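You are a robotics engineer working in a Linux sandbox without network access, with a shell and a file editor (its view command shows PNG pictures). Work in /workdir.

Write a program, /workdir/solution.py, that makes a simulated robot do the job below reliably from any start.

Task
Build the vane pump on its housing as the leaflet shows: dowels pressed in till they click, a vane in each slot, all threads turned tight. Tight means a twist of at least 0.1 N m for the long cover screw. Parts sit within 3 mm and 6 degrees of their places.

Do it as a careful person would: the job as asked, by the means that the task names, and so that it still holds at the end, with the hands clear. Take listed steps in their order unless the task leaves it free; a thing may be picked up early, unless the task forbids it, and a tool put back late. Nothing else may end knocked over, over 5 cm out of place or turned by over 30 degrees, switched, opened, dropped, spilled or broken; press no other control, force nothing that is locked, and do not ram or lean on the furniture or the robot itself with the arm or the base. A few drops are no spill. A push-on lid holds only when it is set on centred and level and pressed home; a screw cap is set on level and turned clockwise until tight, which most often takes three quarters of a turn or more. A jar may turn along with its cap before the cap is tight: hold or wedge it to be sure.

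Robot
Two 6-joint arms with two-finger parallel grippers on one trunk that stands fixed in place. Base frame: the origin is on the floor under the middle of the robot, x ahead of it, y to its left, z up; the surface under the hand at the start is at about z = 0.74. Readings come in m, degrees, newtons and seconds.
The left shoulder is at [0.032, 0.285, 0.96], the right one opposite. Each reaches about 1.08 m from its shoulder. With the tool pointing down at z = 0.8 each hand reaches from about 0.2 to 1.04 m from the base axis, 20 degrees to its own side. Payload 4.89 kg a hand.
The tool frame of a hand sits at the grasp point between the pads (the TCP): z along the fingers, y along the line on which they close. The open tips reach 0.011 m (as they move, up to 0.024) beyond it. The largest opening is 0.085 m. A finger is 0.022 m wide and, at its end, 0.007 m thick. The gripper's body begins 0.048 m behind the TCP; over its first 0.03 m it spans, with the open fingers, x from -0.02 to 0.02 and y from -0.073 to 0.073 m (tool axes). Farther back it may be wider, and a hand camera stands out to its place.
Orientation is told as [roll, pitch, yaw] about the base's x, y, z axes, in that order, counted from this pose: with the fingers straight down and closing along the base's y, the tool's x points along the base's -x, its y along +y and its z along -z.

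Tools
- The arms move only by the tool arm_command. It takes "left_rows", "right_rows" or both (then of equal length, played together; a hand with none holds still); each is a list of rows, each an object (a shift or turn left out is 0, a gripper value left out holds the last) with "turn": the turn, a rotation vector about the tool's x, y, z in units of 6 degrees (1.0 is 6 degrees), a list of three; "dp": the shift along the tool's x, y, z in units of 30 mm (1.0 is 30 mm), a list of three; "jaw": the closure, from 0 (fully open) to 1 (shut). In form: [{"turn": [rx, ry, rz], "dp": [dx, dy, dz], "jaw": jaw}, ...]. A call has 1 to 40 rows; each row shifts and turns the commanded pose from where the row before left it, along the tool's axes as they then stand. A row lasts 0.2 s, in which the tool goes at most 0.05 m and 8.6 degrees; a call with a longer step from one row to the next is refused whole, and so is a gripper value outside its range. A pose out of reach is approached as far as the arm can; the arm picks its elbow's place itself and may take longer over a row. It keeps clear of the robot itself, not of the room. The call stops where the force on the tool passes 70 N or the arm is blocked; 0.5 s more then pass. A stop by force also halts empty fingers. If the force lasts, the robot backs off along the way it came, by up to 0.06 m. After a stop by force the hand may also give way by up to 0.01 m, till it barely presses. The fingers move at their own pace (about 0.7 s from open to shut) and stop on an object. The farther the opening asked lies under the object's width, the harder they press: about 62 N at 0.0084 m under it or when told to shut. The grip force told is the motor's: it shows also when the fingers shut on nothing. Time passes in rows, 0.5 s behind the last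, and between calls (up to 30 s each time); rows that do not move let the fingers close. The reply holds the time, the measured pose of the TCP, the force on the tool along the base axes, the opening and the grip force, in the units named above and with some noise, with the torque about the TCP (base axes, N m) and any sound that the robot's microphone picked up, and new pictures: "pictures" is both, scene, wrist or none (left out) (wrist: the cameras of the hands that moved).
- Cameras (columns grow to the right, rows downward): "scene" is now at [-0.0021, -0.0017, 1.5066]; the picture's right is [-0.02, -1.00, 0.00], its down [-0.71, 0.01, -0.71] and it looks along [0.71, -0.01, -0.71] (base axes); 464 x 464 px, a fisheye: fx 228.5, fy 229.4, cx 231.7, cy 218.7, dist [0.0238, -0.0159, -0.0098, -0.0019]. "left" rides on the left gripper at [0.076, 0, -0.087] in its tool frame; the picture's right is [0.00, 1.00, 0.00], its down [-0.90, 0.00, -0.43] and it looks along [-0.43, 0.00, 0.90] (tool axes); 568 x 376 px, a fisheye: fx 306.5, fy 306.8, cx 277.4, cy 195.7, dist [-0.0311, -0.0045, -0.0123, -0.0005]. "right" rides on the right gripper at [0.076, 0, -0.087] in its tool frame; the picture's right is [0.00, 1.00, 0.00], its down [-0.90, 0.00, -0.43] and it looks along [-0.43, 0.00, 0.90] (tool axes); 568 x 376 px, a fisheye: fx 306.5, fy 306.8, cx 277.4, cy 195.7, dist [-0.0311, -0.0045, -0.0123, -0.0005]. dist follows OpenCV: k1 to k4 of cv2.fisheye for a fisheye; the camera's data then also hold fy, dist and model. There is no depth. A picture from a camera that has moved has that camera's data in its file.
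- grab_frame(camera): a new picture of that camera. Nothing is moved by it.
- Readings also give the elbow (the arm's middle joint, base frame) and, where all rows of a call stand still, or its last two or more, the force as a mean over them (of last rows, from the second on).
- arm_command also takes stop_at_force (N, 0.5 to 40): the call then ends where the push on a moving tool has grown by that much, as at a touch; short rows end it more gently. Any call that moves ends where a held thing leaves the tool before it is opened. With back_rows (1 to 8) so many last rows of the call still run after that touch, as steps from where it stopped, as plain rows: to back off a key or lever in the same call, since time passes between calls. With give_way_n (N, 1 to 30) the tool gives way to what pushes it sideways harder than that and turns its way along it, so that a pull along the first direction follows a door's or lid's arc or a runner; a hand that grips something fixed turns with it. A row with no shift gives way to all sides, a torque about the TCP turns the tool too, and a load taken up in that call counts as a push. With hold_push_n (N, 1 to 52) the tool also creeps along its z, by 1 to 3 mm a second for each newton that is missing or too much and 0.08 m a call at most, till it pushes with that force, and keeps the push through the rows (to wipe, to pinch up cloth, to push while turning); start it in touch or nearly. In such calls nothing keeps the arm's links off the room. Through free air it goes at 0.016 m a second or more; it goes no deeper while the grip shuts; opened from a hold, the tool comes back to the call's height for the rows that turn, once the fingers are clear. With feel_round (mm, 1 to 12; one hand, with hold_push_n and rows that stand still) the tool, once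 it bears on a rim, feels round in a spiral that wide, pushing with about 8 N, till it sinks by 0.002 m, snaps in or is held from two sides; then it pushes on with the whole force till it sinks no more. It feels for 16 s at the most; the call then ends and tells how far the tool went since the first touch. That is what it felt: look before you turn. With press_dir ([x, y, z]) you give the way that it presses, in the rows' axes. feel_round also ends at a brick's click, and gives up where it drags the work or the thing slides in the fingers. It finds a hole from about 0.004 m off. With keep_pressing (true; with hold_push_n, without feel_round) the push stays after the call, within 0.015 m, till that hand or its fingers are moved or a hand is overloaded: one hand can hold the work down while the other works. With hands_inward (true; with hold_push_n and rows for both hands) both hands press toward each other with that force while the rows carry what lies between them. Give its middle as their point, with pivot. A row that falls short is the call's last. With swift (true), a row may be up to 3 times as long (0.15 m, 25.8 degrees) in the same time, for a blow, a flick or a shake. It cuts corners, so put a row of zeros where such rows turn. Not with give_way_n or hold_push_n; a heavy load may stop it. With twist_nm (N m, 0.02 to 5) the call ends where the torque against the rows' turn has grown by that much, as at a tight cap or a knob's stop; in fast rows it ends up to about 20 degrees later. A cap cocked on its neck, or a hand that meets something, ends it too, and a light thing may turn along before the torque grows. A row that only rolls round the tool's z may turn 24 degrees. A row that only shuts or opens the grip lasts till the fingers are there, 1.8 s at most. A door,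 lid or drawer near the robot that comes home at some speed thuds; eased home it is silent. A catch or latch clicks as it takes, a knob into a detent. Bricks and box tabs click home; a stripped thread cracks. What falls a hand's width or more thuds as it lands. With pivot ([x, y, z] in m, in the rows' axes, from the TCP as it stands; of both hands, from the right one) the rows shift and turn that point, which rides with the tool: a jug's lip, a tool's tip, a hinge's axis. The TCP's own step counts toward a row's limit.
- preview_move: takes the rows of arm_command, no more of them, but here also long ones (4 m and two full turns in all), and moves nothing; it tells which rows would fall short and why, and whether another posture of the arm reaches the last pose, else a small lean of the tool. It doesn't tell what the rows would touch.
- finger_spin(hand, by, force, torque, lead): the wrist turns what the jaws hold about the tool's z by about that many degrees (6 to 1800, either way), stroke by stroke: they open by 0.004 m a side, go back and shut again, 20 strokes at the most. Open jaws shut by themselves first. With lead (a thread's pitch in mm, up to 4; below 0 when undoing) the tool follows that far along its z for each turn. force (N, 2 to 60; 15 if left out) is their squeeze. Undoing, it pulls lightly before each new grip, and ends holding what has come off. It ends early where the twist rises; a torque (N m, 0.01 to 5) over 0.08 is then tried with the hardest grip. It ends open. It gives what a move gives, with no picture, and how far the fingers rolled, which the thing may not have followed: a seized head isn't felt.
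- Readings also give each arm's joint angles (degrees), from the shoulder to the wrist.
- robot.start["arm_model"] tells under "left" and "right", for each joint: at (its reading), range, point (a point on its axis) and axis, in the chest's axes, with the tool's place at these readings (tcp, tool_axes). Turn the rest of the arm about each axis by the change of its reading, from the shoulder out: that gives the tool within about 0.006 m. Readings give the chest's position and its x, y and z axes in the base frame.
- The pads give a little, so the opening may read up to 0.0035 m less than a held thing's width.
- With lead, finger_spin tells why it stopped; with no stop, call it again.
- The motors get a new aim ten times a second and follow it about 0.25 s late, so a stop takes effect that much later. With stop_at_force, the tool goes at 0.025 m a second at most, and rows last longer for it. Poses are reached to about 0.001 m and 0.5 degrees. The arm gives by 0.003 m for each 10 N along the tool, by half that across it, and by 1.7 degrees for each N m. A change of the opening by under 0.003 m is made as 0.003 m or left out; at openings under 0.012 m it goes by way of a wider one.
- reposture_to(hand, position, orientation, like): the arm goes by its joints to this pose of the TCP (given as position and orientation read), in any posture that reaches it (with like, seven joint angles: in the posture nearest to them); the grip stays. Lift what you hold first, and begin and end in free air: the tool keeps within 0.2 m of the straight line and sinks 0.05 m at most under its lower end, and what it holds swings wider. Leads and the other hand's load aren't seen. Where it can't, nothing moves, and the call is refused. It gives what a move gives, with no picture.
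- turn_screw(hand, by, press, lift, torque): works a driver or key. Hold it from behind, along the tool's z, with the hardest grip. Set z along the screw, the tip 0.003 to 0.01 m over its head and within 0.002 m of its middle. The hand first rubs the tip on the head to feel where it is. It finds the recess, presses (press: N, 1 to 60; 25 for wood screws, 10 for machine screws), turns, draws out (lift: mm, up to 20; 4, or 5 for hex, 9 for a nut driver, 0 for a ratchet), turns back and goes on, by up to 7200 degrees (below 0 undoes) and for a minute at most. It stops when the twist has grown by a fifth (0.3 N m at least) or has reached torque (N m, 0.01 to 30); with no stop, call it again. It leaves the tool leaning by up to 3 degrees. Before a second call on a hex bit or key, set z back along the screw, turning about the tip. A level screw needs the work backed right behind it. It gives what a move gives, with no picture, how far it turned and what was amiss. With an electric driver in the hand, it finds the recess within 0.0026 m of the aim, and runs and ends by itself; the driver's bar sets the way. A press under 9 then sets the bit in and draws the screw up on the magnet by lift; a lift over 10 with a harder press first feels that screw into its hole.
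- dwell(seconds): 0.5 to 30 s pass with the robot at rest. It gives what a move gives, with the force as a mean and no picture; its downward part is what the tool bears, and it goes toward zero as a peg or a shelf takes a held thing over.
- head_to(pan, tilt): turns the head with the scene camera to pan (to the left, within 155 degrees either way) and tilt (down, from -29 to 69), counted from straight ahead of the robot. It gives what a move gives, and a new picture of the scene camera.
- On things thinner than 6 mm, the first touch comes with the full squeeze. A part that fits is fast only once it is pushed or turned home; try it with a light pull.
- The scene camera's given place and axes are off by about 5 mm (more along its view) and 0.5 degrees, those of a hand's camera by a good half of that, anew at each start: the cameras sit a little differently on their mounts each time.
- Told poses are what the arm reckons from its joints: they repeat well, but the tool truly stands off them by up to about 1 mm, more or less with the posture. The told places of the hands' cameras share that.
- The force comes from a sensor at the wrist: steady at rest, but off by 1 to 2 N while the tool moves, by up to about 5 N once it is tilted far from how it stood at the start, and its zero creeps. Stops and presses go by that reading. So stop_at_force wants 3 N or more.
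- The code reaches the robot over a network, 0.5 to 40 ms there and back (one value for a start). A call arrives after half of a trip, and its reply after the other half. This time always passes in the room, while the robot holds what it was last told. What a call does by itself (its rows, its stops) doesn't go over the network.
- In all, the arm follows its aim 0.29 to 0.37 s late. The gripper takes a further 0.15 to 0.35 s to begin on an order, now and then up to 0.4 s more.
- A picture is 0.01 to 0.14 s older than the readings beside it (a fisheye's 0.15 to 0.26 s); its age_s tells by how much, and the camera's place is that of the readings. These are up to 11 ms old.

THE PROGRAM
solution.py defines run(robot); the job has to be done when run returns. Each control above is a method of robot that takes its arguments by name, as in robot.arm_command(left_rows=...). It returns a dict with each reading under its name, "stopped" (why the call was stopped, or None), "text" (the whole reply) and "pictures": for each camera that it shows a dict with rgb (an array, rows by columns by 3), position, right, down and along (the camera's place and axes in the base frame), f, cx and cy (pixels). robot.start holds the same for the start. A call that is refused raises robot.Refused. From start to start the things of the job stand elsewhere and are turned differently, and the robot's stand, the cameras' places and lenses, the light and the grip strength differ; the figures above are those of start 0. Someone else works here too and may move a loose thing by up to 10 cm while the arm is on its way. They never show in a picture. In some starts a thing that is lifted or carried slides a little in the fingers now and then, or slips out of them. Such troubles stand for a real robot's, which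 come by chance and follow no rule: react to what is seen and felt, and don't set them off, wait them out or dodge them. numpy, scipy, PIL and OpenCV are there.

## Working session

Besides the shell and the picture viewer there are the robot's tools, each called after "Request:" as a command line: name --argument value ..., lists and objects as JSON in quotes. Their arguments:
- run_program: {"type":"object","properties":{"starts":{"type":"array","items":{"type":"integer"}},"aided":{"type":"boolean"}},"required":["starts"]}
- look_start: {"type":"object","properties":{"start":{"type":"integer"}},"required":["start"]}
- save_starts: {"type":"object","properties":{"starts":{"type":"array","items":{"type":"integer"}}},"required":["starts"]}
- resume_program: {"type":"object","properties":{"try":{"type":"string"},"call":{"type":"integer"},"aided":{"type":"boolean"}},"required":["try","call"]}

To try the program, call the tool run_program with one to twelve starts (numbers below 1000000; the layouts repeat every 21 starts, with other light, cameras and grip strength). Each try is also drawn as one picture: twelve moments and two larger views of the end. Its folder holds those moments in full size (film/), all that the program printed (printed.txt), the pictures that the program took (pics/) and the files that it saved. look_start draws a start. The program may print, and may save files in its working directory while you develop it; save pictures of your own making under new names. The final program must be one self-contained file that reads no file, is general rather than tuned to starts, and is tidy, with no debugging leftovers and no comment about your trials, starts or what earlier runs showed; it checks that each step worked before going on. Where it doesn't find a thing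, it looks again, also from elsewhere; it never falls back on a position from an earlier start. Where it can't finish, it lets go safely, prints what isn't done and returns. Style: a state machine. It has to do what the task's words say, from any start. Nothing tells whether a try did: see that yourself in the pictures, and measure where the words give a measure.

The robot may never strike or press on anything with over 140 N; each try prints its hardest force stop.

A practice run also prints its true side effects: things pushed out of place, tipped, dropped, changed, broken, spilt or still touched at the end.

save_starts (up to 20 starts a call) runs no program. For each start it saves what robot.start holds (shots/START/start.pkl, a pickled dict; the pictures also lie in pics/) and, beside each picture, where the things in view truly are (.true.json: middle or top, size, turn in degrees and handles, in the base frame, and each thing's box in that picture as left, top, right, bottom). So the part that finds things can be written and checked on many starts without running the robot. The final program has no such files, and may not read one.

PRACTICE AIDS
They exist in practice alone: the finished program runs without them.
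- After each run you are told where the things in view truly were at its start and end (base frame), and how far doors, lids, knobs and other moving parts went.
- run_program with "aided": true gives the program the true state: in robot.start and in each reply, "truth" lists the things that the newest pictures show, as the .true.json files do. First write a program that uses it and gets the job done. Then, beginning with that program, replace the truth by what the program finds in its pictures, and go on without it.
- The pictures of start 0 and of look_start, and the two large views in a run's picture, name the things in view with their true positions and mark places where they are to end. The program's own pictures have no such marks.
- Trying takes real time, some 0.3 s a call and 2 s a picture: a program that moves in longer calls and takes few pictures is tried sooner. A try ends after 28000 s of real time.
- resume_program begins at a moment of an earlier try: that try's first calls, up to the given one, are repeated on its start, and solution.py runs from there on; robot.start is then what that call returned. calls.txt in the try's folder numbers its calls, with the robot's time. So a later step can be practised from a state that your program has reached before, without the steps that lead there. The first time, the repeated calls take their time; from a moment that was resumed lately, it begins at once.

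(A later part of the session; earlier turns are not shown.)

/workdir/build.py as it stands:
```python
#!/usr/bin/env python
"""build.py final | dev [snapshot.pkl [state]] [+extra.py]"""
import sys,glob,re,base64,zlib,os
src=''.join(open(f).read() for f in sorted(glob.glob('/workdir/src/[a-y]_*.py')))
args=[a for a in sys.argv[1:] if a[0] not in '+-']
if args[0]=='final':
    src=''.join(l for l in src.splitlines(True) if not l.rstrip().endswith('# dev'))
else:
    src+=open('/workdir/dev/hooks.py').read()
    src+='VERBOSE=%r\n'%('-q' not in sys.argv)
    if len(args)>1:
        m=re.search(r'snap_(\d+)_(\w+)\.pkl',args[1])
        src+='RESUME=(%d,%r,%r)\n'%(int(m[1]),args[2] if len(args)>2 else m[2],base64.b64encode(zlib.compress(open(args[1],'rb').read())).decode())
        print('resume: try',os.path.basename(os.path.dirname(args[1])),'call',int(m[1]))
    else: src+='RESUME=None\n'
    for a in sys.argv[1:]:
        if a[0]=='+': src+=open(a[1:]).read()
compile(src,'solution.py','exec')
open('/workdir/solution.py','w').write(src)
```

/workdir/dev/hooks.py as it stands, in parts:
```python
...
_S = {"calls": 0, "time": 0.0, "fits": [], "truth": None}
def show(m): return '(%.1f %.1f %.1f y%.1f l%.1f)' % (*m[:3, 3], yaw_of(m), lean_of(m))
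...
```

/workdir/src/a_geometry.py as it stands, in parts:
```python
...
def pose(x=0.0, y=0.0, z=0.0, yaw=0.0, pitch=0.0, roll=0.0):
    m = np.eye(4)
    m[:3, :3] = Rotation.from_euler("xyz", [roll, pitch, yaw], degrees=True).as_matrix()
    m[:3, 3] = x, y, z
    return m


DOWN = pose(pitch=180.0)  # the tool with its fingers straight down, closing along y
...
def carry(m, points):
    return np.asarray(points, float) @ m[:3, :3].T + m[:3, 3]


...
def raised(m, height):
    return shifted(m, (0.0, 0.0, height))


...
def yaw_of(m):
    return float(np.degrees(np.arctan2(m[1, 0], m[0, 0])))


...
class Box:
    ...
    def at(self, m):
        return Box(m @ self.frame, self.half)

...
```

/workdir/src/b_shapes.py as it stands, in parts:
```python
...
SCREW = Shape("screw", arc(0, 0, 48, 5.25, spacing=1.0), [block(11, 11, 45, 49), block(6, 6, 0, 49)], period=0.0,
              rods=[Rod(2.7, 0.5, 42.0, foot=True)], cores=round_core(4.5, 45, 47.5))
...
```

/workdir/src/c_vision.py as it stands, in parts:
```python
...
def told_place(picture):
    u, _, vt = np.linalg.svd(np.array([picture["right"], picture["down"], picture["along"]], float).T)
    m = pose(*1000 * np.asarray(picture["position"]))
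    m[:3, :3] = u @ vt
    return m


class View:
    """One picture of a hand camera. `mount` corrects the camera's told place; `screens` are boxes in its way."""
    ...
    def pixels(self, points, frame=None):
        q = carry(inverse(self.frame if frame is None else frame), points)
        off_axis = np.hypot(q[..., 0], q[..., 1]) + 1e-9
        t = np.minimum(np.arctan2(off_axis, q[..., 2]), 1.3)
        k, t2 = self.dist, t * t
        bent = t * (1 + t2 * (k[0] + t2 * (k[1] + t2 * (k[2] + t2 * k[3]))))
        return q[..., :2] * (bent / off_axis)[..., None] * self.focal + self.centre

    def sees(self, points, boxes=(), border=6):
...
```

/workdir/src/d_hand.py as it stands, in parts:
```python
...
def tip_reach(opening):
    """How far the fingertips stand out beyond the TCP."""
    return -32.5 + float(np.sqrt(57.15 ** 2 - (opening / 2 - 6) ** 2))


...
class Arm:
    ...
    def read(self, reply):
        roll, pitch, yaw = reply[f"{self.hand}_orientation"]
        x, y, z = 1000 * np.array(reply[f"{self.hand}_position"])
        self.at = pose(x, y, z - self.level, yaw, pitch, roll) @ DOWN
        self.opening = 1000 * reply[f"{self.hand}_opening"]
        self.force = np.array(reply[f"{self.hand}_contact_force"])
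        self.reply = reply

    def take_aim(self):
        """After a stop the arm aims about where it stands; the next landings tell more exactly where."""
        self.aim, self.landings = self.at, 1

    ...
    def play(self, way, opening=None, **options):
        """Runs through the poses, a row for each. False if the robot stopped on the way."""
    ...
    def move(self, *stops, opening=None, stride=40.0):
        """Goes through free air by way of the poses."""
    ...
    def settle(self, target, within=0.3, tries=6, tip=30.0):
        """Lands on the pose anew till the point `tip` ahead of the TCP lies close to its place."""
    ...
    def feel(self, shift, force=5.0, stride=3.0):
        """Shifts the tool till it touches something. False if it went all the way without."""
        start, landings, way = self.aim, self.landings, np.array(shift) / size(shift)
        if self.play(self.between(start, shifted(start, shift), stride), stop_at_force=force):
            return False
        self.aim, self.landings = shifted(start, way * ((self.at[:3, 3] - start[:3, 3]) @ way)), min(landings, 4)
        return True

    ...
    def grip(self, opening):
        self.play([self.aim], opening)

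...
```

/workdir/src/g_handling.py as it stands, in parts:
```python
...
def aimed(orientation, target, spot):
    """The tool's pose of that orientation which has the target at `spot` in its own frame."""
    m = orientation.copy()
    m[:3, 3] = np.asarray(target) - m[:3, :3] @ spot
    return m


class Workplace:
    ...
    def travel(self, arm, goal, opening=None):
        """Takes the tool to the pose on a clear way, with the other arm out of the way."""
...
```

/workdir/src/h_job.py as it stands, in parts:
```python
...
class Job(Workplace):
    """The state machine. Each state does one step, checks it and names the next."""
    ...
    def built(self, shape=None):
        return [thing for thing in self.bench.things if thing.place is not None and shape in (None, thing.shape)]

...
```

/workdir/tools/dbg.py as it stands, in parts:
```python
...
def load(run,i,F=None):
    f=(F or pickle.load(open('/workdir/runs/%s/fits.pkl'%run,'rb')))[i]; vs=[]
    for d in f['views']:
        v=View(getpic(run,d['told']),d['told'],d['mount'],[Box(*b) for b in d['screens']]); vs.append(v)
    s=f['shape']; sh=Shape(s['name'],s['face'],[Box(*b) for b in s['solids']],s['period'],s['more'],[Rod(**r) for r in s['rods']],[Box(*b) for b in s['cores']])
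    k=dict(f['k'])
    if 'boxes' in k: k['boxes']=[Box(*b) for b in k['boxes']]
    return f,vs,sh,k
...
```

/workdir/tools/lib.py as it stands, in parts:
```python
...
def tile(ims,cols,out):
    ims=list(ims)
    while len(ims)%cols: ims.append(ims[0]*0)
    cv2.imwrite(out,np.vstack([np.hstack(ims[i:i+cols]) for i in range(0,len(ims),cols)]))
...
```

View /workdir/runs/026_start1/film.png

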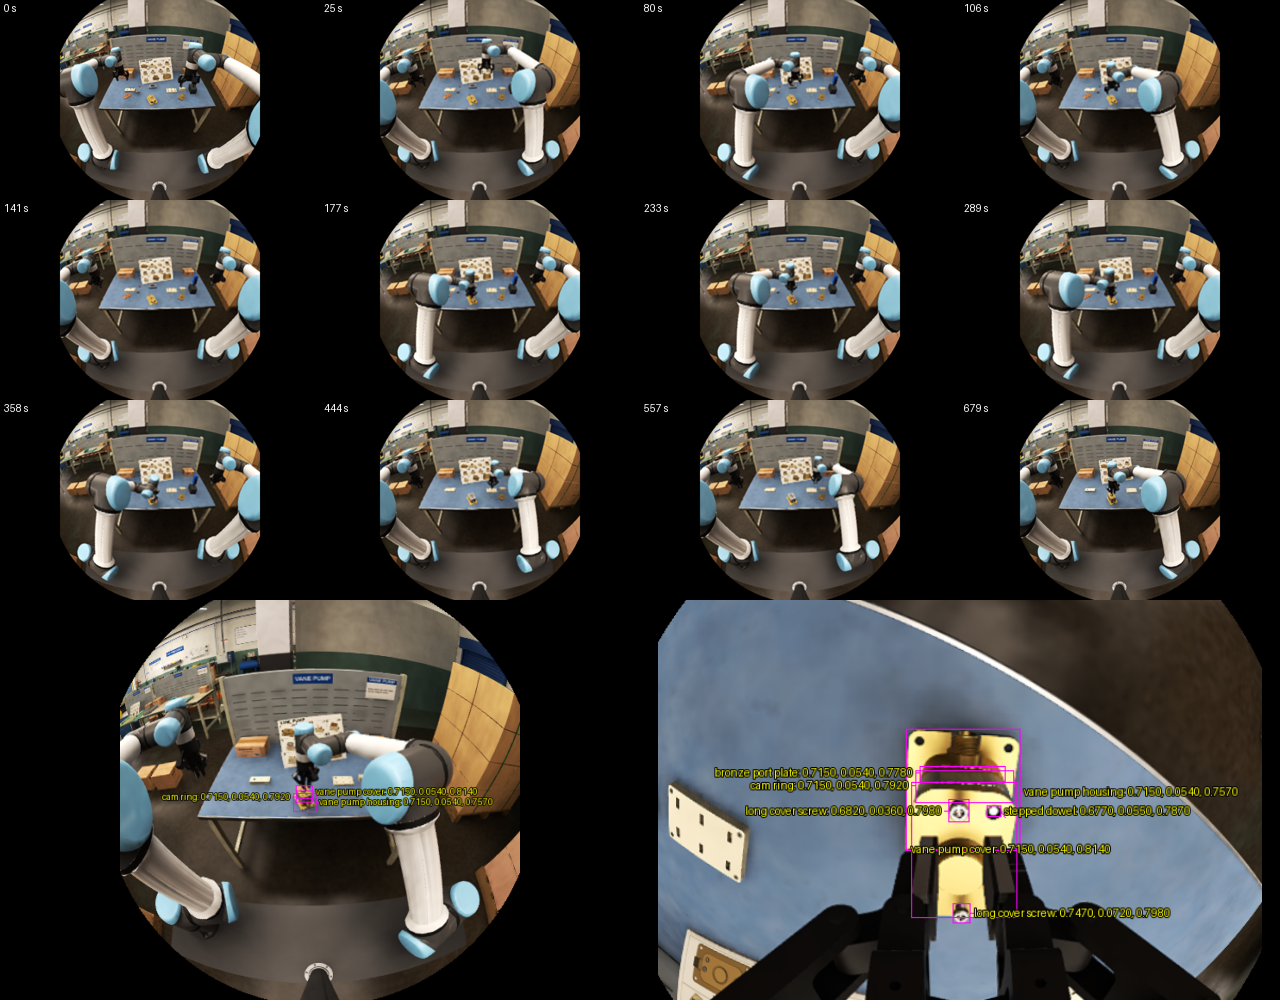

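```bash
cd /workdir; cat > dev/x2.py <<'EOF'
def tr(name):
    return [ (np.round(1000*np.array(t['centre']),1).tolist(), t['yaw'], t['tilt']) for t in (_S['truth'] or []) if name in t['name']]
def exp(self):
    arm=self.arms[1]; robot=self.robot
    screw=self.built(SCREW)[1]
    def lk(t):
        robot.grab_frame(camera='right'); print(t,show(arm.at@DOWN),arm.opening,arm.force,tr('screw'),tr('housing'))
    up=pose(yaw=yaw_of(arm.aim@DOWN))@DOWN
    tips=carry(screw.pose,(0,0,45+6.0))
    g=aimed(up,tips,(0,0,tip_reach(10.5)))
    self.travel(arm,raised(g,15),20.0); lk('over')
    arm.settle(g); lk('at')
    for i in range(3):
        r=robot.finger_spin(hand='right',by=360,force=15,torque=0.14,lead=1.0); arm.read(r); arm.take_aim()
        print([l for l in r['text'].split('\n') if not l.startswith(('left_','chest','head','right_joint','right_elbow'))] if i==0 else (r['stopped'],r['time'],[k for k in r])); lk('spun')
    return "done"
Job.exp=exp
EOF
./build.py dev runs/026_start1/snap_0389_done.pkl exp +dev/x2.py
```

```text
resume: try 026_start1 call 389
```

Request:
resume_program --try "026_start1" --call 389 --aided true

```text
start 1: the program ran to its end; ended at 789 s after 14 calls; force stops 0; side effects: vp screw is still touched; picture: runs/027_start1/film.png
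truly, at the start (base frame, m): vane pump housing middle [0.714, 0.054, 0.757], turned 23.0 degrees; lip seal middle [0.947, 0.214, 0.744], turned -56.0 degrees; bronze port plate middle [0.783, 0.338, 0.744], turned 126.0 degrees; cam ring middle [0.931, 0.05, 0.75], turned -85.0 degrees; slotted rotor middle [0.822, 0.218, 0.765], turned 171.0 degrees; carbon vane middle [0.84, -0.13, 0.754], turned 0.0 degrees; carbon vane middle [0.84, -0.17, 0.754], turned 0.0 degrees; carbon vane middle [0.84, -0.21, 0.754], turned 0.0 degrees; carbon vane middle [0.88, -0.13, 0.754], turned 0.0 degrees; carbon vane middle [0.88, -0.17, 0.754], turned 0.0 degrees; carbon vane middle [0.88, -0.21, 0.754], turned 0.0 degrees; vane pump cover middle [0.747, -0.272, 0.752], turned -33.0 degrees; stepped dowel middle [0.87, 0.308, 0.776], turned -90.0 degrees; stepped dowel middle [0.87, 0.274, 0.776], turned -90.0 degrees; long cover screw middle [0.87, -0.28, 0.768], turned -90.0 degrees; long cover screw middle [0.87, -0.32, 0.768], turned -90.0 degrees
truly, at the end (base frame, m): vane pump housing middle [0.715, 0.054, 0.757], turned 23.0 degrees; bronze port plate middle [0.715, 0.054, 0.778], turned -157.0 degrees; cam ring middle [0.715, 0.054, 0.792], turned 23.0 degrees; slotted rotor middle [0.715, 0.053, 0.788], turned 142.0 degrees; vane pump cover middle [0.715, 0.054, 0.814], turned 23.0 degrees; long cover screw middle [0.682, 0.035, 0.795], turned -8.0 degrees; vane pump leaflet middle [1.137, 0.004, 0.873], turned -76.0 degrees
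truly, parts that move: way bar (green end pushed in: it drives in; red: o slides from -5 (shut) to 5 (open) mm: 5 at the start, 5 to 5 on the way, 5 at the end; electric cross screwdriver shaft turns from 0 (shut) to 360 (open) degrees: 0 at the start, 0 to 0 on the way, 0 at the end
over (681.8 35.3 857.4 y28.1 l0.2) 18.0 [0.  1.3 1.1] [([747.0, 72.0, 798.0], -68.0, 0), ([682.0, 36.0, 798.0], -52.0, 0)] [([715.0, 54.0, 757.0], 23.0, 0)]
at (681.7 35.4 842.7 y28.1 l0.2) 21.2 [-0.1  0.4  0.1] [([747.0, 72.0, 798.0], -68.0, 0), ([682.0, 36.0, 798.0], -52.0, 0)] [([715.0, 54.0, 757.0], 23.0, 0)]
['time: 718.9', 'right_position: [0.6815, 0.0357, 0.8408]', 'right_orientation: [-0.5, -0.3, 28.2]', 'right_contact_force: [0.0, 0.3, -1.0]', 'right_mean force: [-0.19, 0.53, -0.71]', 'right_wrist_torque: [-0.04, -0.01, 0.0]', 'right_opening: 0.0159', 'right_gripper_force: 0.2', 'stops so far: 1, the hardest at 70 N', 'fingers rolled: 360.0', 'strokes: 4']
spun (681.5 35.7 841.7 y28.2 l0.6) 15.9 [ 0.   0.3 -1. ] [([747.0, 72.0, 798.0], -68.0, 0), ([682.0, 36.0, 797.0], -52.0, 0)] [([715.0, 54.0, 757.0], 23.0, 0)]
(None, 748.8, ['stopped', 'text', 'time', 'left_position', 'left_orientation', 'left_contact_force', 'left_mean force', 'left_wrist_torque', 'left_opening', 'left_gripper_force', 'left_joint angles', 'left_elbow', 'right_position', 'right_orientation', 'right_contact_force', 'right_mean force', 'right_wrist_torque', 'right_opening', 'right_gripper_force', 'right_joint angles', 'right_elbow', 'chest position', 'chest axes', 'head pan, tilt', 'stops so far', 'fingers rolled', 'strokes', 'truth', 'pictures'])
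spun (681.0 35.1 841.4 y28.2 l0.6) 15.9 [-0.5  0.4 -0.5] [([747.0, 72.0, 798.0], -68.0, 0), ([682.0, 36.0, 796.0], -51.0, 0)] [([715.0, 54.0, 757.0], 23.0, 0)]
('the grip shut on nothing', 788.6, ['stopped', 'text', 'time', 'left_position', 'left_orientation', 'left_contact_force', 'left_mean force', 'left_wrist_torque', 'left_opening', 'left_gripper_force', 'left_joint angles', 'left_elbow', 'right_position', 'right_orientation', 'right_contact_force', 'right_mean force', 'right_wrist_torque', 'right_opening', 'right_gripper_force', 'right_joint angles', 'right_elbow', 'chest position', 'chest axes', 'head pan, tilt', 'stops so far', 'fingers rolled', 'strokes', 'truth', 'pictures'])
spun (681.7 35.5 843.8 y54.7 l0.5) 0.0 [-0.5  1.3  0. ] [([682.0, 35.0, 795.0], -8.0, 0)] [([715.0, 54.0, 757.0], 23.0, 0)]
```

```bash
cd /workdir; cat > dev/x2.py <<'EOF'
def tr(name):
    return [ (np.round(1000*np.array(t['centre']),1).tolist(), t['yaw'], t['tilt']) for t in (_S['truth'] or []) if name in t['name']]
def exp(self):
    arm=self.arms[1]; robot=self.robot
    def lk(t):
        robot.grab_frame(camera='right'); print(t,show(arm.at@DOWN),'tips %.1f'%(arm.at[2,3]-tip_reach(10.5)-812),arm.opening,arm.force,tr('screw'),tr('housing'))
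    for screw,lead in zip(self.built(SCREW)[::-1],(0.1,1.0)):
        up=pose(yaw=yaw_of(arm.aim@DOWN))@DOWN
        g=aimed(up,carry(screw.pose,(0,0,45+1.0)),(0,0,tip_reach(10.5)))
        self.travel(arm,raised(g,15),20.0)
        for i in range(6):
            arm.settle(g); lk('at')
            r=robot.finger_spin(hand='right',by=720,force=15,torque=0.14,lead=lead); arm.read(r); arm.take_aim()
            print(r['stopped'],r['time'],r['fingers rolled'],r['strokes'],r['right_wrist_torque'],[l for l in r['text'].split('\n') if not l.startswith(('left_','chest','head','right_','time','fingers','strokes','stops so'))]); lk('spun')
            if r['stopped']: break
        arm.move(raised(arm.aim,40))
    return "done"
Job.exp=exp
EOF
./build.py dev runs/026_start1/snap_0389_done.pkl exp +dev/x2.py
```

```text
resume: try 026_start1 call 389
```

Request:
resume_program --try "026_start1" --call 389 --aided true

```text
start 1: the program ran to its end; ended at 1120 s after 42 calls; force stops 0; side effects: none; picture: runs/028_start1/film.png
truly, at the start (base frame, m): vane pump housing middle [0.714, 0.054, 0.757], turned 23.0 degrees; lip seal middle [0.947, 0.214, 0.744], turned -56.0 degrees; bronze port plate middle [0.783, 0.338, 0.744], turned 126.0 degrees; cam ring middle [0.931, 0.05, 0.75], turned -85.0 degrees; slotted rotor middle [0.822, 0.218, 0.765], turned 171.0 degrees; carbon vane middle [0.84, -0.13, 0.754], turned 0.0 degrees; carbon vane middle [0.84, -0.17, 0.754], turned 0.0 degrees; carbon vane middle [0.84, -0.21, 0.754], turned 0.0 degrees; carbon vane middle [0.88, -0.13, 0.754], turned 0.0 degrees; carbon vane middle [0.88, -0.17, 0.754], turned 0.0 degrees; carbon vane middle [0.88, -0.21, 0.754], turned 0.0 degrees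; vane pump cover middle [0.747, -0.272, 0.752], turned -33.0 degrees; stepped dowel middle [0.87, 0.308, 0.776], turned -90.0 degrees; stepped dowel middle [0.87, 0.274, 0.776], turned -90.0 degrees; long cover screw middle [0.87, -0.28, 0.768], turned -90.0 degrees; long cover screw middle [0.87, -0.32, 0.768], turned -90.0 degrees
truly, at the end (base frame, m): vane pump housing middle [0.714, 0.054, 0.757], turned 23.0 degrees; bronze port plate middle [0.715, 0.054, 0.778], turned -157.0 degrees; cam ring middle [0.715, 0.054, 0.792], turned 23.0 degrees; vane pump cover middle [0.715, 0.054, 0.814], turned 23.0 degrees; stepped dowel middle [0.677, 0.055, 0.787], turned -131.0 degrees; stepped dowel middle [0.752, 0.052, 0.787], turned -112.0 degrees; long cover screw middle [0.747, 0.072, 0.792], turned 3.0 degrees; long cover screw middle [0.682, 0.035, 0.792], turned 21.0 degrees; vane pump leaflet middle [1.137, 0.004, 0.873], turned -76.0 degrees
at (681.6 34.8 837.1 y28.1 l0.2) tips 0.5 21.2 [-0.1  0.4  0.1] [([747.0, 72.0, 798.0], -68.0, 0), ([682.0, 36.0, 798.0], -52.0, 0)] [([715.0, 54.0, 757.0], 23.0, 0)]
None 758.5 636.0 8 [-0.14, -0.02, 0.01] []
spun (681.9 35.4 837.0 y-77.0 l0.2) tips 0.4 15.9 [ 0.   1.  -0.1] [([747.0, 72.0, 798.0], -68.0, 0), ([682.0, 35.0, 796.0], -92.0, 0)] [([715.0, 54.0, 757.0], 23.0, 0)]
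at (681.7 35.3 838.1 y28.0 l0.1) tips 1.5 15.9 [ 0.   1.3 -0.3] [([747.0, 72.0, 798.0], -68.0, 0), ([682.0, 35.0, 796.0], -92.0, 0)] [([715.0, 54.0, 757.0], 23.0, 0)]
None 827.5 720.0 7 [-0.11, 0.02, 0.02] []
spun (682.0 35.6 837.3 y28.6 l0.2) tips 0.7 17.2 [ 0.3  0.7 -0.6] [([747.0, 72.0, 798.0], -68.0, 0), ([682.0, 36.0, 794.0], -121.0, 0)] [([715.0, 54.0, 757.0], 23.0, 0)]
at (681.3 35.1 838.0 y28.1 l0.2) tips 1.4 17.2 [-0.4  1.   0. ] [([747.0, 72.0, 798.0], -68.0, 0), ([682.0, 36.0, 794.0], -121.0, 0)] [([715.0, 54.0, 757.0], 23.0, 0)]
the twist at the wrist rose to the torque asked for 898.9 536.0 7 [-0.05, -0.01, 0.01] ['stopped: the twist at the wrist rose to the torque asked for']
spun (681.5 35.5 837.5 y78.4 l0.3) tips 0.9 15.9 [-0.1  0.4 -0.5] [([747.0, 72.0, 798.0], -68.0, 0), ([682.0, 35.0, 792.0], 17.0, 0)] [([715.0, 54.0, 757.0], 23.0, 0)]
at (746.5 71.2 837.4 y78.4 l0.2) tips 0.8 20.0 [-0.2  0.7  0.1] [([747.0, 72.0, 798.0], -68.0, 0), ([682.0, 35.0, 792.0], 17.0, 0)] [([715.0, 54.0, 757.0], 23.0, 0)]
None 982.0 704.0 10 [-0.02, 0.06, 0.02] []
spun (746.3 71.8 837.3 y-86.7 l0.1) tips 0.7 16.400000000000002 [0.4 0.1 0.3] [([747.0, 72.0, 795.0], -174.0, 0), ([682.0, 35.0, 792.0], 19.0, 0)] [([714.0, 54.0, 757.0], 23.0, 0)]
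at (746.9 71.4 838.1 y78.6 l0.0) tips 1.5 16.400000000000002 [-0.4  1.7  0.1] [([747.0, 72.0, 795.0], -174.0, 0), ([682.0, 35.0, 792.0], 19.0, 0)] [([714.0, 54.0, 757.0], 23.0, 0)]
None 1056.2 720.0 8 [-0.06, -0.15, -0.01] []
spun (746.4 72.0 837.2 y-101.9 l0.2) tips 0.6 17.2 [-0.8  0.   0.6] [([747.0, 72.0, 793.0], 105.0, 0)] [([714.0, 54.0, 757.0], 23.0, 0)]
at (746.7 71.7 837.7 y78.1 l0.2) tips 1.1 17.2 [-0.3  0.5 -0.3] [([747.0, 72.0, 793.0], 105.0, 0), ([682.0, 35.0, 792.0], 20.0, 0)] [([714.0, 54.0, 757.0], 23.0, 0)]
the twist at the wrist rose to the torque asked for 1118.8 407.0 7 [-0.08, -0.05, 0.01] ['stopped: the twist at the wrist rose to the torque asked for']
spun (746.6 72.0 837.4 y0.9 l0.3) tips 0.8 16.400000000000002 [-0.3  0.6  0.4] [([747.0, 72.0, 792.0], 3.0, 0), ([682.0, 35.0, 792.0], 21.0, 0)] [([714.0, 54.0, 757.0], 23.0, 0)]
```

```bash
cd /workdir; ls -l --time-style=full-iso runs/028_start1 | cut -c30-; ls runs/028_start1 | grep snap; cat > dev/x3.py <<'EOF'
def tr(name):
    return [ (np.round(1000*np.array(t['centre']),1).tolist(), t['yaw']) for t in (_S['truth'] or []) if name in t['name']]
def exp(self):
    arm=self.arms[1]; robot=self.robot
    def lk(t):
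        robot.grab_frame(camera='right'); print(t,_S['time'],tr('screw'),tr('housing'))
    screw=self.built(SCREW)[1]
    up=pose(yaw=60)@DOWN
    g=aimed(up,carry(screw.pose,(0,0,45+0.5)),(0,0,tip_reach(10.5)))
    self.travel(arm,raised(g,15),20.0); lk('start')
    arm.settle(g); arm.grip(0); y0=yaw_of(arm.at@DOWN)
    for i in range(16):
        m=arm.aim@pose(yaw=2.5)
        arm.play([m]*4)
        T=arm.reply['right_wrist_torque'][2]
        print('turn %.1f T %.3f'%(y0-yaw_of(arm.at@DOWN),T),end='; ')
        if i%4==3: lk('')
        if abs(T)>0.32: break
    lk('held'); arm.grip(20); lk('open'); arm.move(raised(arm.aim,30))
    for i in range(4): robot.dwell(seconds=30); lk('wait')
    return "done"
Job.exp=exp
EOF
./build.py dev runs/028_start1/snap_0431_done.pkl exp +dev/x3.py
```

```text
092 1970-01-01 00:00:00.000000000 +0000 calls.txt
096 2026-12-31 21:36:17.666329734 +0000 film
462 1970-01-01 00:00:00.000000000 +0000 film.png
  5 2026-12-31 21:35:57.894747387 +0000 fits.pkl
925 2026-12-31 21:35:57.890602754 +0000 log.txt
096 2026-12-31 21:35:56.949849991 +0000 pics
498 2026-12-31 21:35:56.954328861 +0000 printed.txt
645 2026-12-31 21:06:15.670253729 +0000 snap_0389_exp.pkl
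645 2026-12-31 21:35:57.894193527 +0000 snap_0431_done.pkl
110 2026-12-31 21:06:14.242143180 +0000 solution.py
snap_0389_exp.pkl
snap_0431_done.pkl
resume: try 028_start1 call 431
```

Request:
resume_program --try "028_start1" --call 431 --aided true

```text
start 1: the program ran to its end; ended at 1279 s after 38 calls; force stops 0; side effects: none; picture: runs/029_start1/film.png
truly, at the start (base frame, m): vane pump housing middle [0.714, 0.054, 0.757], turned 23.0 degrees; lip seal middle [0.947, 0.214, 0.744], turned -56.0 degrees; bronze port plate middle [0.783, 0.338, 0.744], turned 126.0 degrees; cam ring middle [0.931, 0.05, 0.75], turned -85.0 degrees; slotted rotor middle [0.822, 0.218, 0.765], turned 171.0 degrees; carbon vane middle [0.84, -0.13, 0.754], turned 0.0 degrees; carbon vane middle [0.84, -0.17, 0.754], turned 0.0 degrees; carbon vane middle [0.84, -0.21, 0.754], turned 0.0 degrees; carbon vane middle [0.88, -0.13, 0.754], turned 0.0 degrees; carbon vane middle [0.88, -0.17, 0.754], turned 0.0 degrees; carbon vane middle [0.88, -0.21, 0.754], turned 0.0 degrees; vane pump cover middle [0.747, -0.272, 0.752], turned -33.0 degrees; stepped dowel middle [0.87, 0.308, 0.776], turned -90.0 degrees; stepped dowel middle [0.87, 0.274, 0.776], turned -90.0 degrees; long cover screw middle [0.87, -0.28, 0.768], turned -90.0 degrees; long cover screw middle [0.87, -0.32, 0.768], turned -90.0 degrees
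truly, at the end (base frame, m): vane pump housing middle [0.714, 0.054, 0.757], turned 23.0 degrees; bronze port plate middle [0.715, 0.054, 0.778], turned -157.0 degrees; cam ring middle [0.715, 0.054, 0.792], turned 23.0 degrees; vane pump cover middle [0.715, 0.054, 0.814], turned 23.0 degrees; stepped dowel middle [0.677, 0.055, 0.787], turned -131.0 degrees; long cover screw middle [0.747, 0.072, 0.792], turned 3.0 degrees; long cover screw middle [0.682, 0.035, 0.792], turned 8.0 degrees; vane pump leaflet middle [1.137, 0.004, 0.873], turned -76.0 degrees
start 1123.5 [([747.0, 72.0, 792.0], 3.0), ([682.0, 35.0, 792.0], 21.0)] [([714.0, 54.0, 757.0], 23.0)]
turn 2.5 T 0.060; turn 5.2 T 0.020; turn 7.8 T 0.020; turn 10.1 T 0.040;  1136.3 [([747.0, 72.0, 792.0], 3.0), ([682.0, 35.0, 792.0], 21.0)] [([714.0, 54.0, 757.0], 23.0)]
turn 12.6 T 0.040; turn 15.1 T 0.090; turn 17.5 T 0.110; turn 20.0 T 0.090;  1142.1 [([747.0, 72.0, 792.0], 3.0), ([682.0, 35.0, 792.0], 16.0)] [([714.0, 54.0, 757.0], 23.0)]
turn 22.4 T 0.100; turn 24.9 T 0.120; turn 27.5 T 0.120; turn 30.0 T 0.110;  1147.9 [([747.0, 72.0, 792.0], 3.0), ([682.0, 35.0, 792.0], 10.0)] [([714.0, 54.0, 757.0], 23.0)]
turn 32.5 T 0.150; turn 34.9 T 0.100; turn 37.3 T 0.110; turn 39.9 T 0.150;  1153.8 [([747.0, 72.0, 792.0], 3.0), ([682.0, 35.0, 792.0], 8.0)] [([714.0, 54.0, 757.0], 23.0)]
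held 1153.8 [([747.0, 72.0, 792.0], 3.0), ([682.0, 35.0, 792.0], 8.0)] [([714.0, 54.0, 757.0], 23.0)]
open 1155.0 [([747.0, 72.0, 792.0], 3.0), ([682.0, 35.0, 792.0], 8.0)] [([714.0, 54.0, 757.0], 23.0)]
wait 1187.0 [([747.0, 72.0, 792.0], 3.0), ([682.0, 35.0, 792.0], 8.0)] [([714.0, 54.0, 757.0], 23.0)]
wait 1217.5 [([747.0, 72.0, 792.0], 3.0), ([682.0, 35.0, 792.0], 8.0)] [([714.0, 54.0, 757.0], 23.0)]
wait 1248.1 [([747.0, 72.0, 792.0], 3.0), ([682.0, 35.0, 792.0], 8.0)] [([714.0, 54.0, 757.0], 23.0)]
wait 1278.6 [([747.0, 72.0, 792.0], 3.0), ([682.0, 35.0, 792.0], 8.0)] [([714.0, 54.0, 757.0], 23.0)]
```

```bash
cut -c1-200 /workdir/runs/029_start1/log.txt | tail
```

```text
 431 == exp  t=0 cpu=2
 436    settle 2 miss 0.23 [0.01 0.23 0.01 0.   0.   0.1 ]
 469 == done  t=1279 cpu=2
```

```bash
cd /workdir; for r in 023_start1 023_start0 026_start1 027_start1 029_start1; do echo $r; ls -l --time-style=+%H:%M:%S runs/$r | grep -E "snap|solution|fits" | awk '{print $6,$7}' | sort | tr '\n' ';'; echo; done; head -5 runs/026_start1/calls.txt; tail -5 runs/028_start1/calls.txt; nproc; uptime
```

```text
023_start1
20:13:13 solution.py;20:13:14 snap_0000_survey.pkl;20:14:41 snap_0027_bring_housing.pkl;20:14:41 snap_0027_calibrate.pkl;20:16:00 snap_0066_seal.pkl;20:16:58 snap_0096_dowel.pkl;20:18:05 snap_0130_dowel.pkl;20:19:10 snap_0162_plate.pkl;20:19:53 snap_0183_ring.pkl;20:20:33 snap_0199_rotor.pkl;20:21:15 snap_0223_vane.pkl;20:21:46 snap_0243_vane.pkl;20:22:21 snap_0262_vane.pkl;20:22:46 snap_0278_vane.pkl;20:23:18 snap_0297_vane.pkl;20:23:48 fits.pkl;20:23:48 snap_0316_vane.pkl;
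023_start0
20:13:13 solution.py;20:13:14 snap_0000_survey.pkl;20:14:42 snap_0027_bring_housing.pkl;20:15:21 snap_0039_calibrate.pkl;20:16:27 snap_0078_seal.pkl;20:17:43 snap_0116_dowel.pkl;20:18:50 snap_0150_dowel.pkl;20:20:11 snap_0185_plate.pkl;20:23:26 fits.pkl;
026_start1
20:44:40 solution.py;20:52:34 snap_0316_vane.pkl;20:53:04 snap_0335_cover.pkl;20:53:36 snap_0352_screw.pkl;20:54:21 snap_0372_screw.pkl;20:55:01 fits.pkl;20:55:01 snap_0389_done.pkl;
027_start1
20:58:01 solution.py;21:00:20 snap_0389_exp.pkl;21:04:29 fits.pkl;21:04:29 snap_0403_done.pkl;
029_start1
21:54:21 solution.py;22:22:05 snap_0431_exp.pkl;22:25:57 fits.pkl;22:25:57 snap_0469_done.pkl;
1 2.5 s arm_command
2 4.4 s arm_command
3 4.4 s grab_frame
4 6.6 s arm_command
5 6.6 s grab_frame
427 1070.5 s arm_command
428 1070.5 s grab_frame
429 1118.8 s finger_spin
430 1118.8 s grab_frame
431 1120.5 s arm_command
2
 22:29:43 up  5:30,  0 users,  load average: 0.08, 0.02, 0.01
```

```bash
cd /workdir; grep -rl "driver" --include=*.true.json shots runs 2>/dev/null | head -5; python - <<'EOF'
import glob,json
seen=set()
for f in glob.glob('/workdir/shots/*/pics/*.true.json')+glob.glob('/workdir/runs/00*/pics/*.true.json'):
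    for t in json.load(open(f))['things']:
        if t['name'] not in seen:
            seen.add(t['name']); print(f,t)
EOF
ls runs/023_start1/pics | head -30
```

```text
shots/3/pics/000_scene.true.json
shots/3/pics/000_right.true.json
shots/3/pics/000_left.true.json
shots/8/pics/000_scene.true.json
shots/8/pics/000_right.true.json
/workdir/shots/3/pics/000_scene.true.json {'name': 'vane pump housing', 'centre': [0.809, 0.035, 0.757], 'size': [0.13, 0.08, 0.034], 'yaw': 125.0, 'tilt': 0, 'foot_top_z': [0.74, 0.774], 'box': [209, 156, 238, 177]}
/workdir/shots/3/pics/000_scene.true.json {'name': 'lip seal', 'centre': [0.947, 0.083, 0.744], 'size': [0.024, 0.024, 0.008], 'yaw': 124.0, 'tilt': 0, 'foot_top_z': [0.74, 0.748]}
/workdir/shots/3/pics/000_scene.true.json {'name': 'bronze port plate', 'centre': [0.942, 0.229, 0.744], 'size': [0.092, 0.058, 0.008], 'yaw': 95.0, 'tilt': 0, 'foot_top_z': [0.74, 0.748], 'box': [179, 146, 195, 155]}
/workdir/shots/3/pics/000_scene.true.json {'name': 'cam ring', 'centre': [0.675, 0.291, 0.75], 'size': [0.092, 0.058, 0.02], 'yaw': 22.0, 'tilt': 0, 'foot_top_z': [0.74, 0.76], 'box': [159, 178, 175, 197]}
/workdir/shots/3/pics/000_scene.true.json {'name': 'slotted rotor', 'centre': [0.71, 0.17, 0.765], 'size': [0.041, 0.042, 0.051], 'yaw': 32.0, 'tilt': 0, 'foot_top_z': [0.74, 0.791], 'box': [188, 173, 197, 183]}
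/workdir/shots/3/pics/000_scene.true.json {'name': 'carbon vane', 'centre': [0.84, -0.08, 0.754], 'size': [0.012, 0.005, 0.02], 'yaw': 0.0, 'tilt': 0, 'foot_top_z': [0.744, 0.764]}
/workdir/shots/3/pics/000_scene.true.json {'name': 'vane pump cover', 'centre': [0.685, -0.141, 0.752], 'size': [0.092, 0.058, 0.024], 'yaw': -23.0, 'tilt': 0, 'foot_top_z': [0.74, 0.764], 'box': [254, 176, 270, 194]}
/workdir/shots/3/pics/000_scene.true.json {'name': 'stepped dowel', 'centre': [0.87, 0.358, 0.776], 'size': [0.008, 0.008, 0.046], 'yaw': -90.0, 'tilt': 0, 'foot_top_z': [0.753, 0.799]}
/workdir/shots/3/pics/000_scene.true.json {'name': 'long cover screw', 'centre': [0.87, -0.23, 0.768], 'size': [0.011, 0.011, 0.049], 'yaw': -90.0, 'tilt': 0, 'foot_top_z': [0.744, 0.793]}
/workdir/shots/3/pics/000_scene.true.json {'name': 'electric cross screwdriver', 'centre': [0.85, -0.371, 0.899], 'size': [0.042, 0.042, 0.134], 'yaw': 0.0, 'tilt': 0, 'foot_top_z': [0.832, 0.966], 'box': [303, 123, 320, 151]}
/workdir/shots/8/pics/000_scene.true.json {'name': 'way bar (green end pushed in: it drives in; red: o', 'centre': [0.85, -0.476, 0.848], 'moves': 'slides', 'axis': [0.0, -1.0, -0.01], 'now': 0.005, 'shut_open': [-0.005, 0.005]}
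/workdir/shots/8/pics/000_scene.true.json {'name': 'electric cross screwdriver shaft', 'centre': [0.85, -0.47, 0.795], 'moves': 'turns', 'axis': [0.0, -0.01, 1.0], 'pivot': [0.85, -0.47, 0.746], 'now': 0.0, 'shut_open': [0.0, 360.0]}
000_left.json
000_left.png
000_right.json
000_right.png
000_scene.json
000_scene.png
003_left.json
003_left.png
006_left.json
006_left.png
008_left.json
008_left.png
010_left.json
010_left.png
013_left.json
013_left.png
015_left.json
015_left.png
019_right.json
019_right.png
021_right.json
021_right.png
024_right.json
024_right.png
026_right.json
026_right.png
028_right.json
028_right.png
031_right.json
031_right.png
```

```bash
cd /workdir/tools; cat > t11.py <<'EOF'
from lib import *
import json
c=[]
for run,D in (('023_start1',(850,-420)),('023_start0',(850,-370)),('023_start3',(850,-370)),('026_start1',(850,-420))):
  for f in sorted(glob.glob('../runs/%s/pics/*t.json'%run)):
    if 'true' in f: continue
    p=json.load(open(f)); p['rgb']=cv2.imread(f[:-5]+'.png')[:,:,::-1].copy()
    v=View(p,told_place(p),np.zeros(6),[])
    P=np.array([[*D,z] for z in (746,810,850,900,966)])
    s=v.sees(P)
    if s.sum()>=3:
        q=v.pixels(P); c.append((np.linalg.norm(q[0]-q[-1])*s.sum(),f,q[2]))
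c.sort(key=lambda e:-e[0])
ims=[]
for s,f,q in c[:6]:
    print(f,s)
    im=cv2.imread(f[:-5]+'.png'); ims.append(im[::-1,::-1])
tile(ims,2,'../view/a.png')
EOF
python t11.py; python - <<'EOF'
import glob,json
for f in sorted(glob.glob('/workdir/shots/*/pics/*.true.json')):
    for t in json.load(open(f))['things']:
        if 'driver' in t['name'] or 'way bar' in t['name']: print(f[15:40],{k:v for k,v in t.items() if k not in('name','size','box','moves','shut_open')})
EOF
```

```text
../runs/026_start1/pics/418_right.json 1119.166220542518
../runs/026_start1/pics/421_right.json 775.9505752546995
../runs/026_start1/pics/397_right.json 701.0518604226928
../runs/023_start0/pics/088_left.json 639.1596272657006
../runs/023_start0/pics/035_right.json 637.9827209812512
../runs/023_start1/pics/028_right.json 636.6691024180309
10/pics/000_left.true.jso {'centre': [0.9, -0.471, 0.899], 'yaw': 0.0, 'tilt': 0, 'foot_top_z': [0.832, 0.966]}
10/pics/000_left.true.jso {'centre': [0.9, -0.475, 0.848], 'axis': [0.0, -1.0, -0.01], 'now': 0.005}
10/pics/000_left.true.jso {'centre': [0.9, -0.47, 0.795], 'axis': [0.0, -0.01, 1.0], 'pivot': [0.9, -0.47, 0.746], 'now': 0.0}
10/pics/000_right.true.js {'centre': [0.9, -0.471, 0.899], 'yaw': 0.0, 'tilt': 0, 'foot_top_z': [0.832, 0.966]}
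10/pics/000_right.true.js {'centre': [0.9, -0.475, 0.848], 'axis': [0.0, -1.0, -0.01], 'now': 0.005}
10/pics/000_right.true.js {'centre': [0.9, -0.47, 0.795], 'axis': [0.0, -0.01, 1.0], 'pivot': [0.9, -0.47, 0.746], 'now': 0.0}
10/pics/000_scene.true.js {'centre': [0.9, -0.471, 0.899], 'yaw': 0.0, 'tilt': 0, 'foot_top_z': [0.832, 0.966]}
10/pics/000_scene.true.js {'centre': [0.9, -0.475, 0.848], 'axis': [0.0, -1.0, -0.01], 'now': 0.005}
10/pics/000_scene.true.js {'centre': [0.9, -0.47, 0.795], 'axis': [0.0, -0.01, 1.0], 'pivot': [0.9, -0.47, 0.746], 'now': 0.0}
11/pics/000_left.true.jso {'centre': [0.85, -0.471, 0.899], 'yaw': 0.0, 'tilt': 0, 'foot_top_z': [0.832, 0.966]}
11/pics/000_right.true.js {'centre': [0.85, -0.471, 0.899], 'yaw': 0.0, 'tilt': 0, 'foot_top_z': [0.832, 0.966]}
11/pics/000_scene.true.js {'centre': [0.85, -0.471, 0.899], 'yaw': 0.0, 'tilt': 0, 'foot_top_z': [0.832, 0.966]}
12/pics/000_left.true.jso {'centre': [0.9, -0.371, 0.899], 'yaw': 0.0, 'tilt': 0, 'foot_top_z': [0.832, 0.966]}
12/pics/000_left.true.jso {'centre': [0.9, -0.375, 0.848], 'axis': [0.0, -1.0, -0.01], 'now': 0.005}
12/pics/000_left.true.jso {'centre': [0.9, -0.37, 0.795], 'axis': [0.0, -0.01, 1.0], 'pivot': [0.9, -0.37, 0.746], 'now': 0.0}
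12/pics/000_right.true.js {'centre': [0.9, -0.371, 0.899], 'yaw': 0.0, 'tilt': 0, 'foot_top_z': [0.832, 0.966]}
12/pics/000_right.true.js {'centre': [0.9, -0.375, 0.848], 'axis': [0.0, -1.0, -0.01], 'now': 0.005}
12/pics/000_right.true.js {'centre': [0.9, -0.37, 0.795], 'axis': [0.0, -0.01, 1.0], 'pivot': [0.9, -0.37, 0.746], 'now': 0.0}
12/pics/000_scene.true.js {'centre': [0.9, -0.371, 0.899], 'yaw': 0.0, 'tilt': 0, 'foot_top_z': [0.832, 0.966]}
12/pics/000_scene.true.js {'centre': [0.9, -0.375, 0.848], 'axis': [0.0, -1.0, -0.01], 'now': 0.005}
12/pics/000_scene.true.js {'centre': [0.9, -0.37, 0.795], 'axis': [0.0, -0.01, 1.0], 'pivot': [0.9, -0.37, 0.746], 'now': 0.0}
3/pics/000_left.true.json {'centre': [0.85, -0.371, 0.899], 'yaw': 0.0, 'tilt': 0, 'foot_top_z': [0.832, 0.966]}
3/pics/000_right.true.jso {'centre': [0.85, -0.371, 0.899], 'yaw': 0.0, 'tilt': 0, 'foot_top_z': [0.832, 0.966]}
3/pics/000_scene.true.jso {'centre': [0.85, -0.371, 0.899], 'yaw': 0.0, 'tilt': 0, 'foot_top_z': [0.832, 0.966]}
7/pics/000_left.true.json {'centre': [0.9, -0.471, 0.899], 'yaw': 0.0, 'tilt': 0, 'foot_top_z': [0.832, 0.966]}
7/pics/000_right.true.jso {'centre': [0.9, -0.471, 0.899], 'yaw': 0.0, 'tilt': 0, 'foot_top_z': [0.832, 0.966]}
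7/pics/000_scene.true.jso {'centre': [0.9, -0.471, 0.899], 'yaw': 0.0, 'tilt': 0, 'foot_top_z': [0.832, 0.966]}
8/pics/000_left.true.json {'centre': [0.85, -0.471, 0.899], 'yaw': 0.0, 'tilt': 0, 'foot_top_z': [0.832, 0.966]}
8/pics/000_left.true.json {'centre': [0.85, -0.476, 0.848], 'axis': [0.0, -1.0, -0.01], 'now': 0.005}
8/pics/000_left.true.json {'centre': [0.85, -0.47, 0.795], 'axis': [0.0, -0.01, 1.0], 'pivot': [0.85, -0.47, 0.746], 'now': 0.0}
8/pics/000_right.true.jso {'centre': [0.85, -0.471, 0.899], 'yaw': 0.0, 'tilt': 0, 'foot_top_z': [0.832, 0.966]}
8/pics/000_right.true.jso {'centre': [0.85, -0.476, 0.848], 'axis': [0.0, -1.0, -0.01], 'now': 0.005}
8/pics/000_right.true.jso {'centre': [0.85, -0.47, 0.795], 'axis': [0.0, -0.01, 1.0], 'pivot': [0.85, -0.47, 0.746], 'now': 0.0}
8/pics/000_scene.true.jso {'centre': [0.85, -0.471, 0.899], 'yaw': 0.0, 'tilt': 0, 'foot_top_z': [0.832, 0.966]}
8/pics/000_scene.true.jso {'centre': [0.85, -0.476, 0.848], 'axis': [0.0, -1.0, -0.01], 'now': 0.005}
8/pics/000_scene.true.jso {'centre': [0.85, -0.47, 0.795], 'axis': [0.0, -0.01, 1.0], 'pivot': [0.85, -0.47, 0.746], 'now': 0.0}
```

View /workdir/view/a.png

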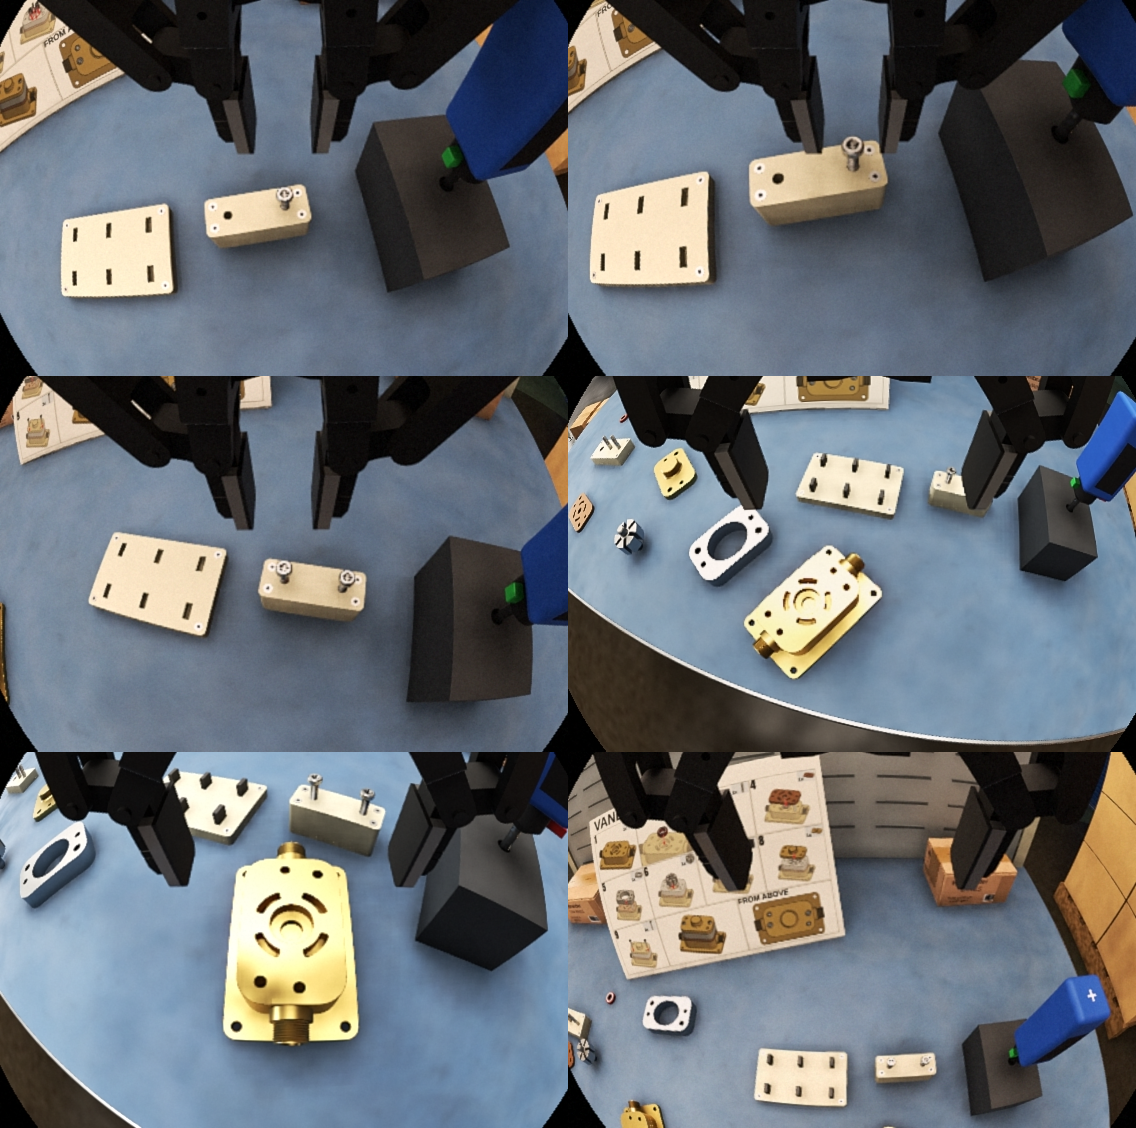

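```bash
cd /workdir; cat > dev/x4.py <<'EOF'
def tr(name):
    return [ (np.round(1000*np.array(t['centre']),1).tolist(), t.get('yaw'), t.get('tilt')) for t in (_S['truth'] or []) if name in t['name']]
def exp(self):
    arm=self.arms[1]; robot=self.robot
    def lk(t):
        robot.grab_frame(camera='right'); print(t,_S['calls'],show(arm.at@DOWN),'%.1f'%arm.opening,arm.force,tr('cover screw'),tr('screwdriver'))
    g=aimed(DOWN,(850,-420.8,926),(0,0,tip_reach(42)))
    arm.move(raised(arm.aim,200),opening=64.0)
    arm.move(raised(g,110)); lk('over')
    arm.move(raised(g,55)); lk('near')
    arm.settle(raised(g,55),within=0.5)
    arm.feel((0,0,-55),force=6,stride=5); arm.grip(0); lk('grip')
    held=arm.aim
    arm.move(raised(held,85),stride=15); lk('up')
    L=220-40+tip_reach(42)
    for screw in self.built(SCREW):
        m=aimed(DOWN,carry(screw.pose,(0,0,49+6.5+6)),(0,0,L))
        arm.move(raised(m,30)); lk('high')
        arm.settle(m,within=0.8,tip=L); lk('at')
        r=robot.turn_screw(hand='right',by=3600,press=10,lift=4,torque=0.2); arm.read(r); arm.take_aim()
        print([l for l in r['text'].split('\n') if not l.startswith(('left_','chest','head','right_joint','right_elbow'))]); lk('done')
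        arm.move(raised(arm.aim,30),stride=15)
    arm.move(raised(held,85)); lk('back')
    arm.settle(raised(held,72),within=0.8,tip=L); lk('back2')
    arm.feel((0,0,-75),force=6,stride=5); lk('in')
    arm.grip(64); arm.move(raised(arm.aim,70)); lk('left')
    return "done"
Job.exp=exp
EOF
./build.py dev runs/026_start1/snap_0389_done.pkl exp +dev/x4.py
```

```text
resume: try 026_start1 call 389
```

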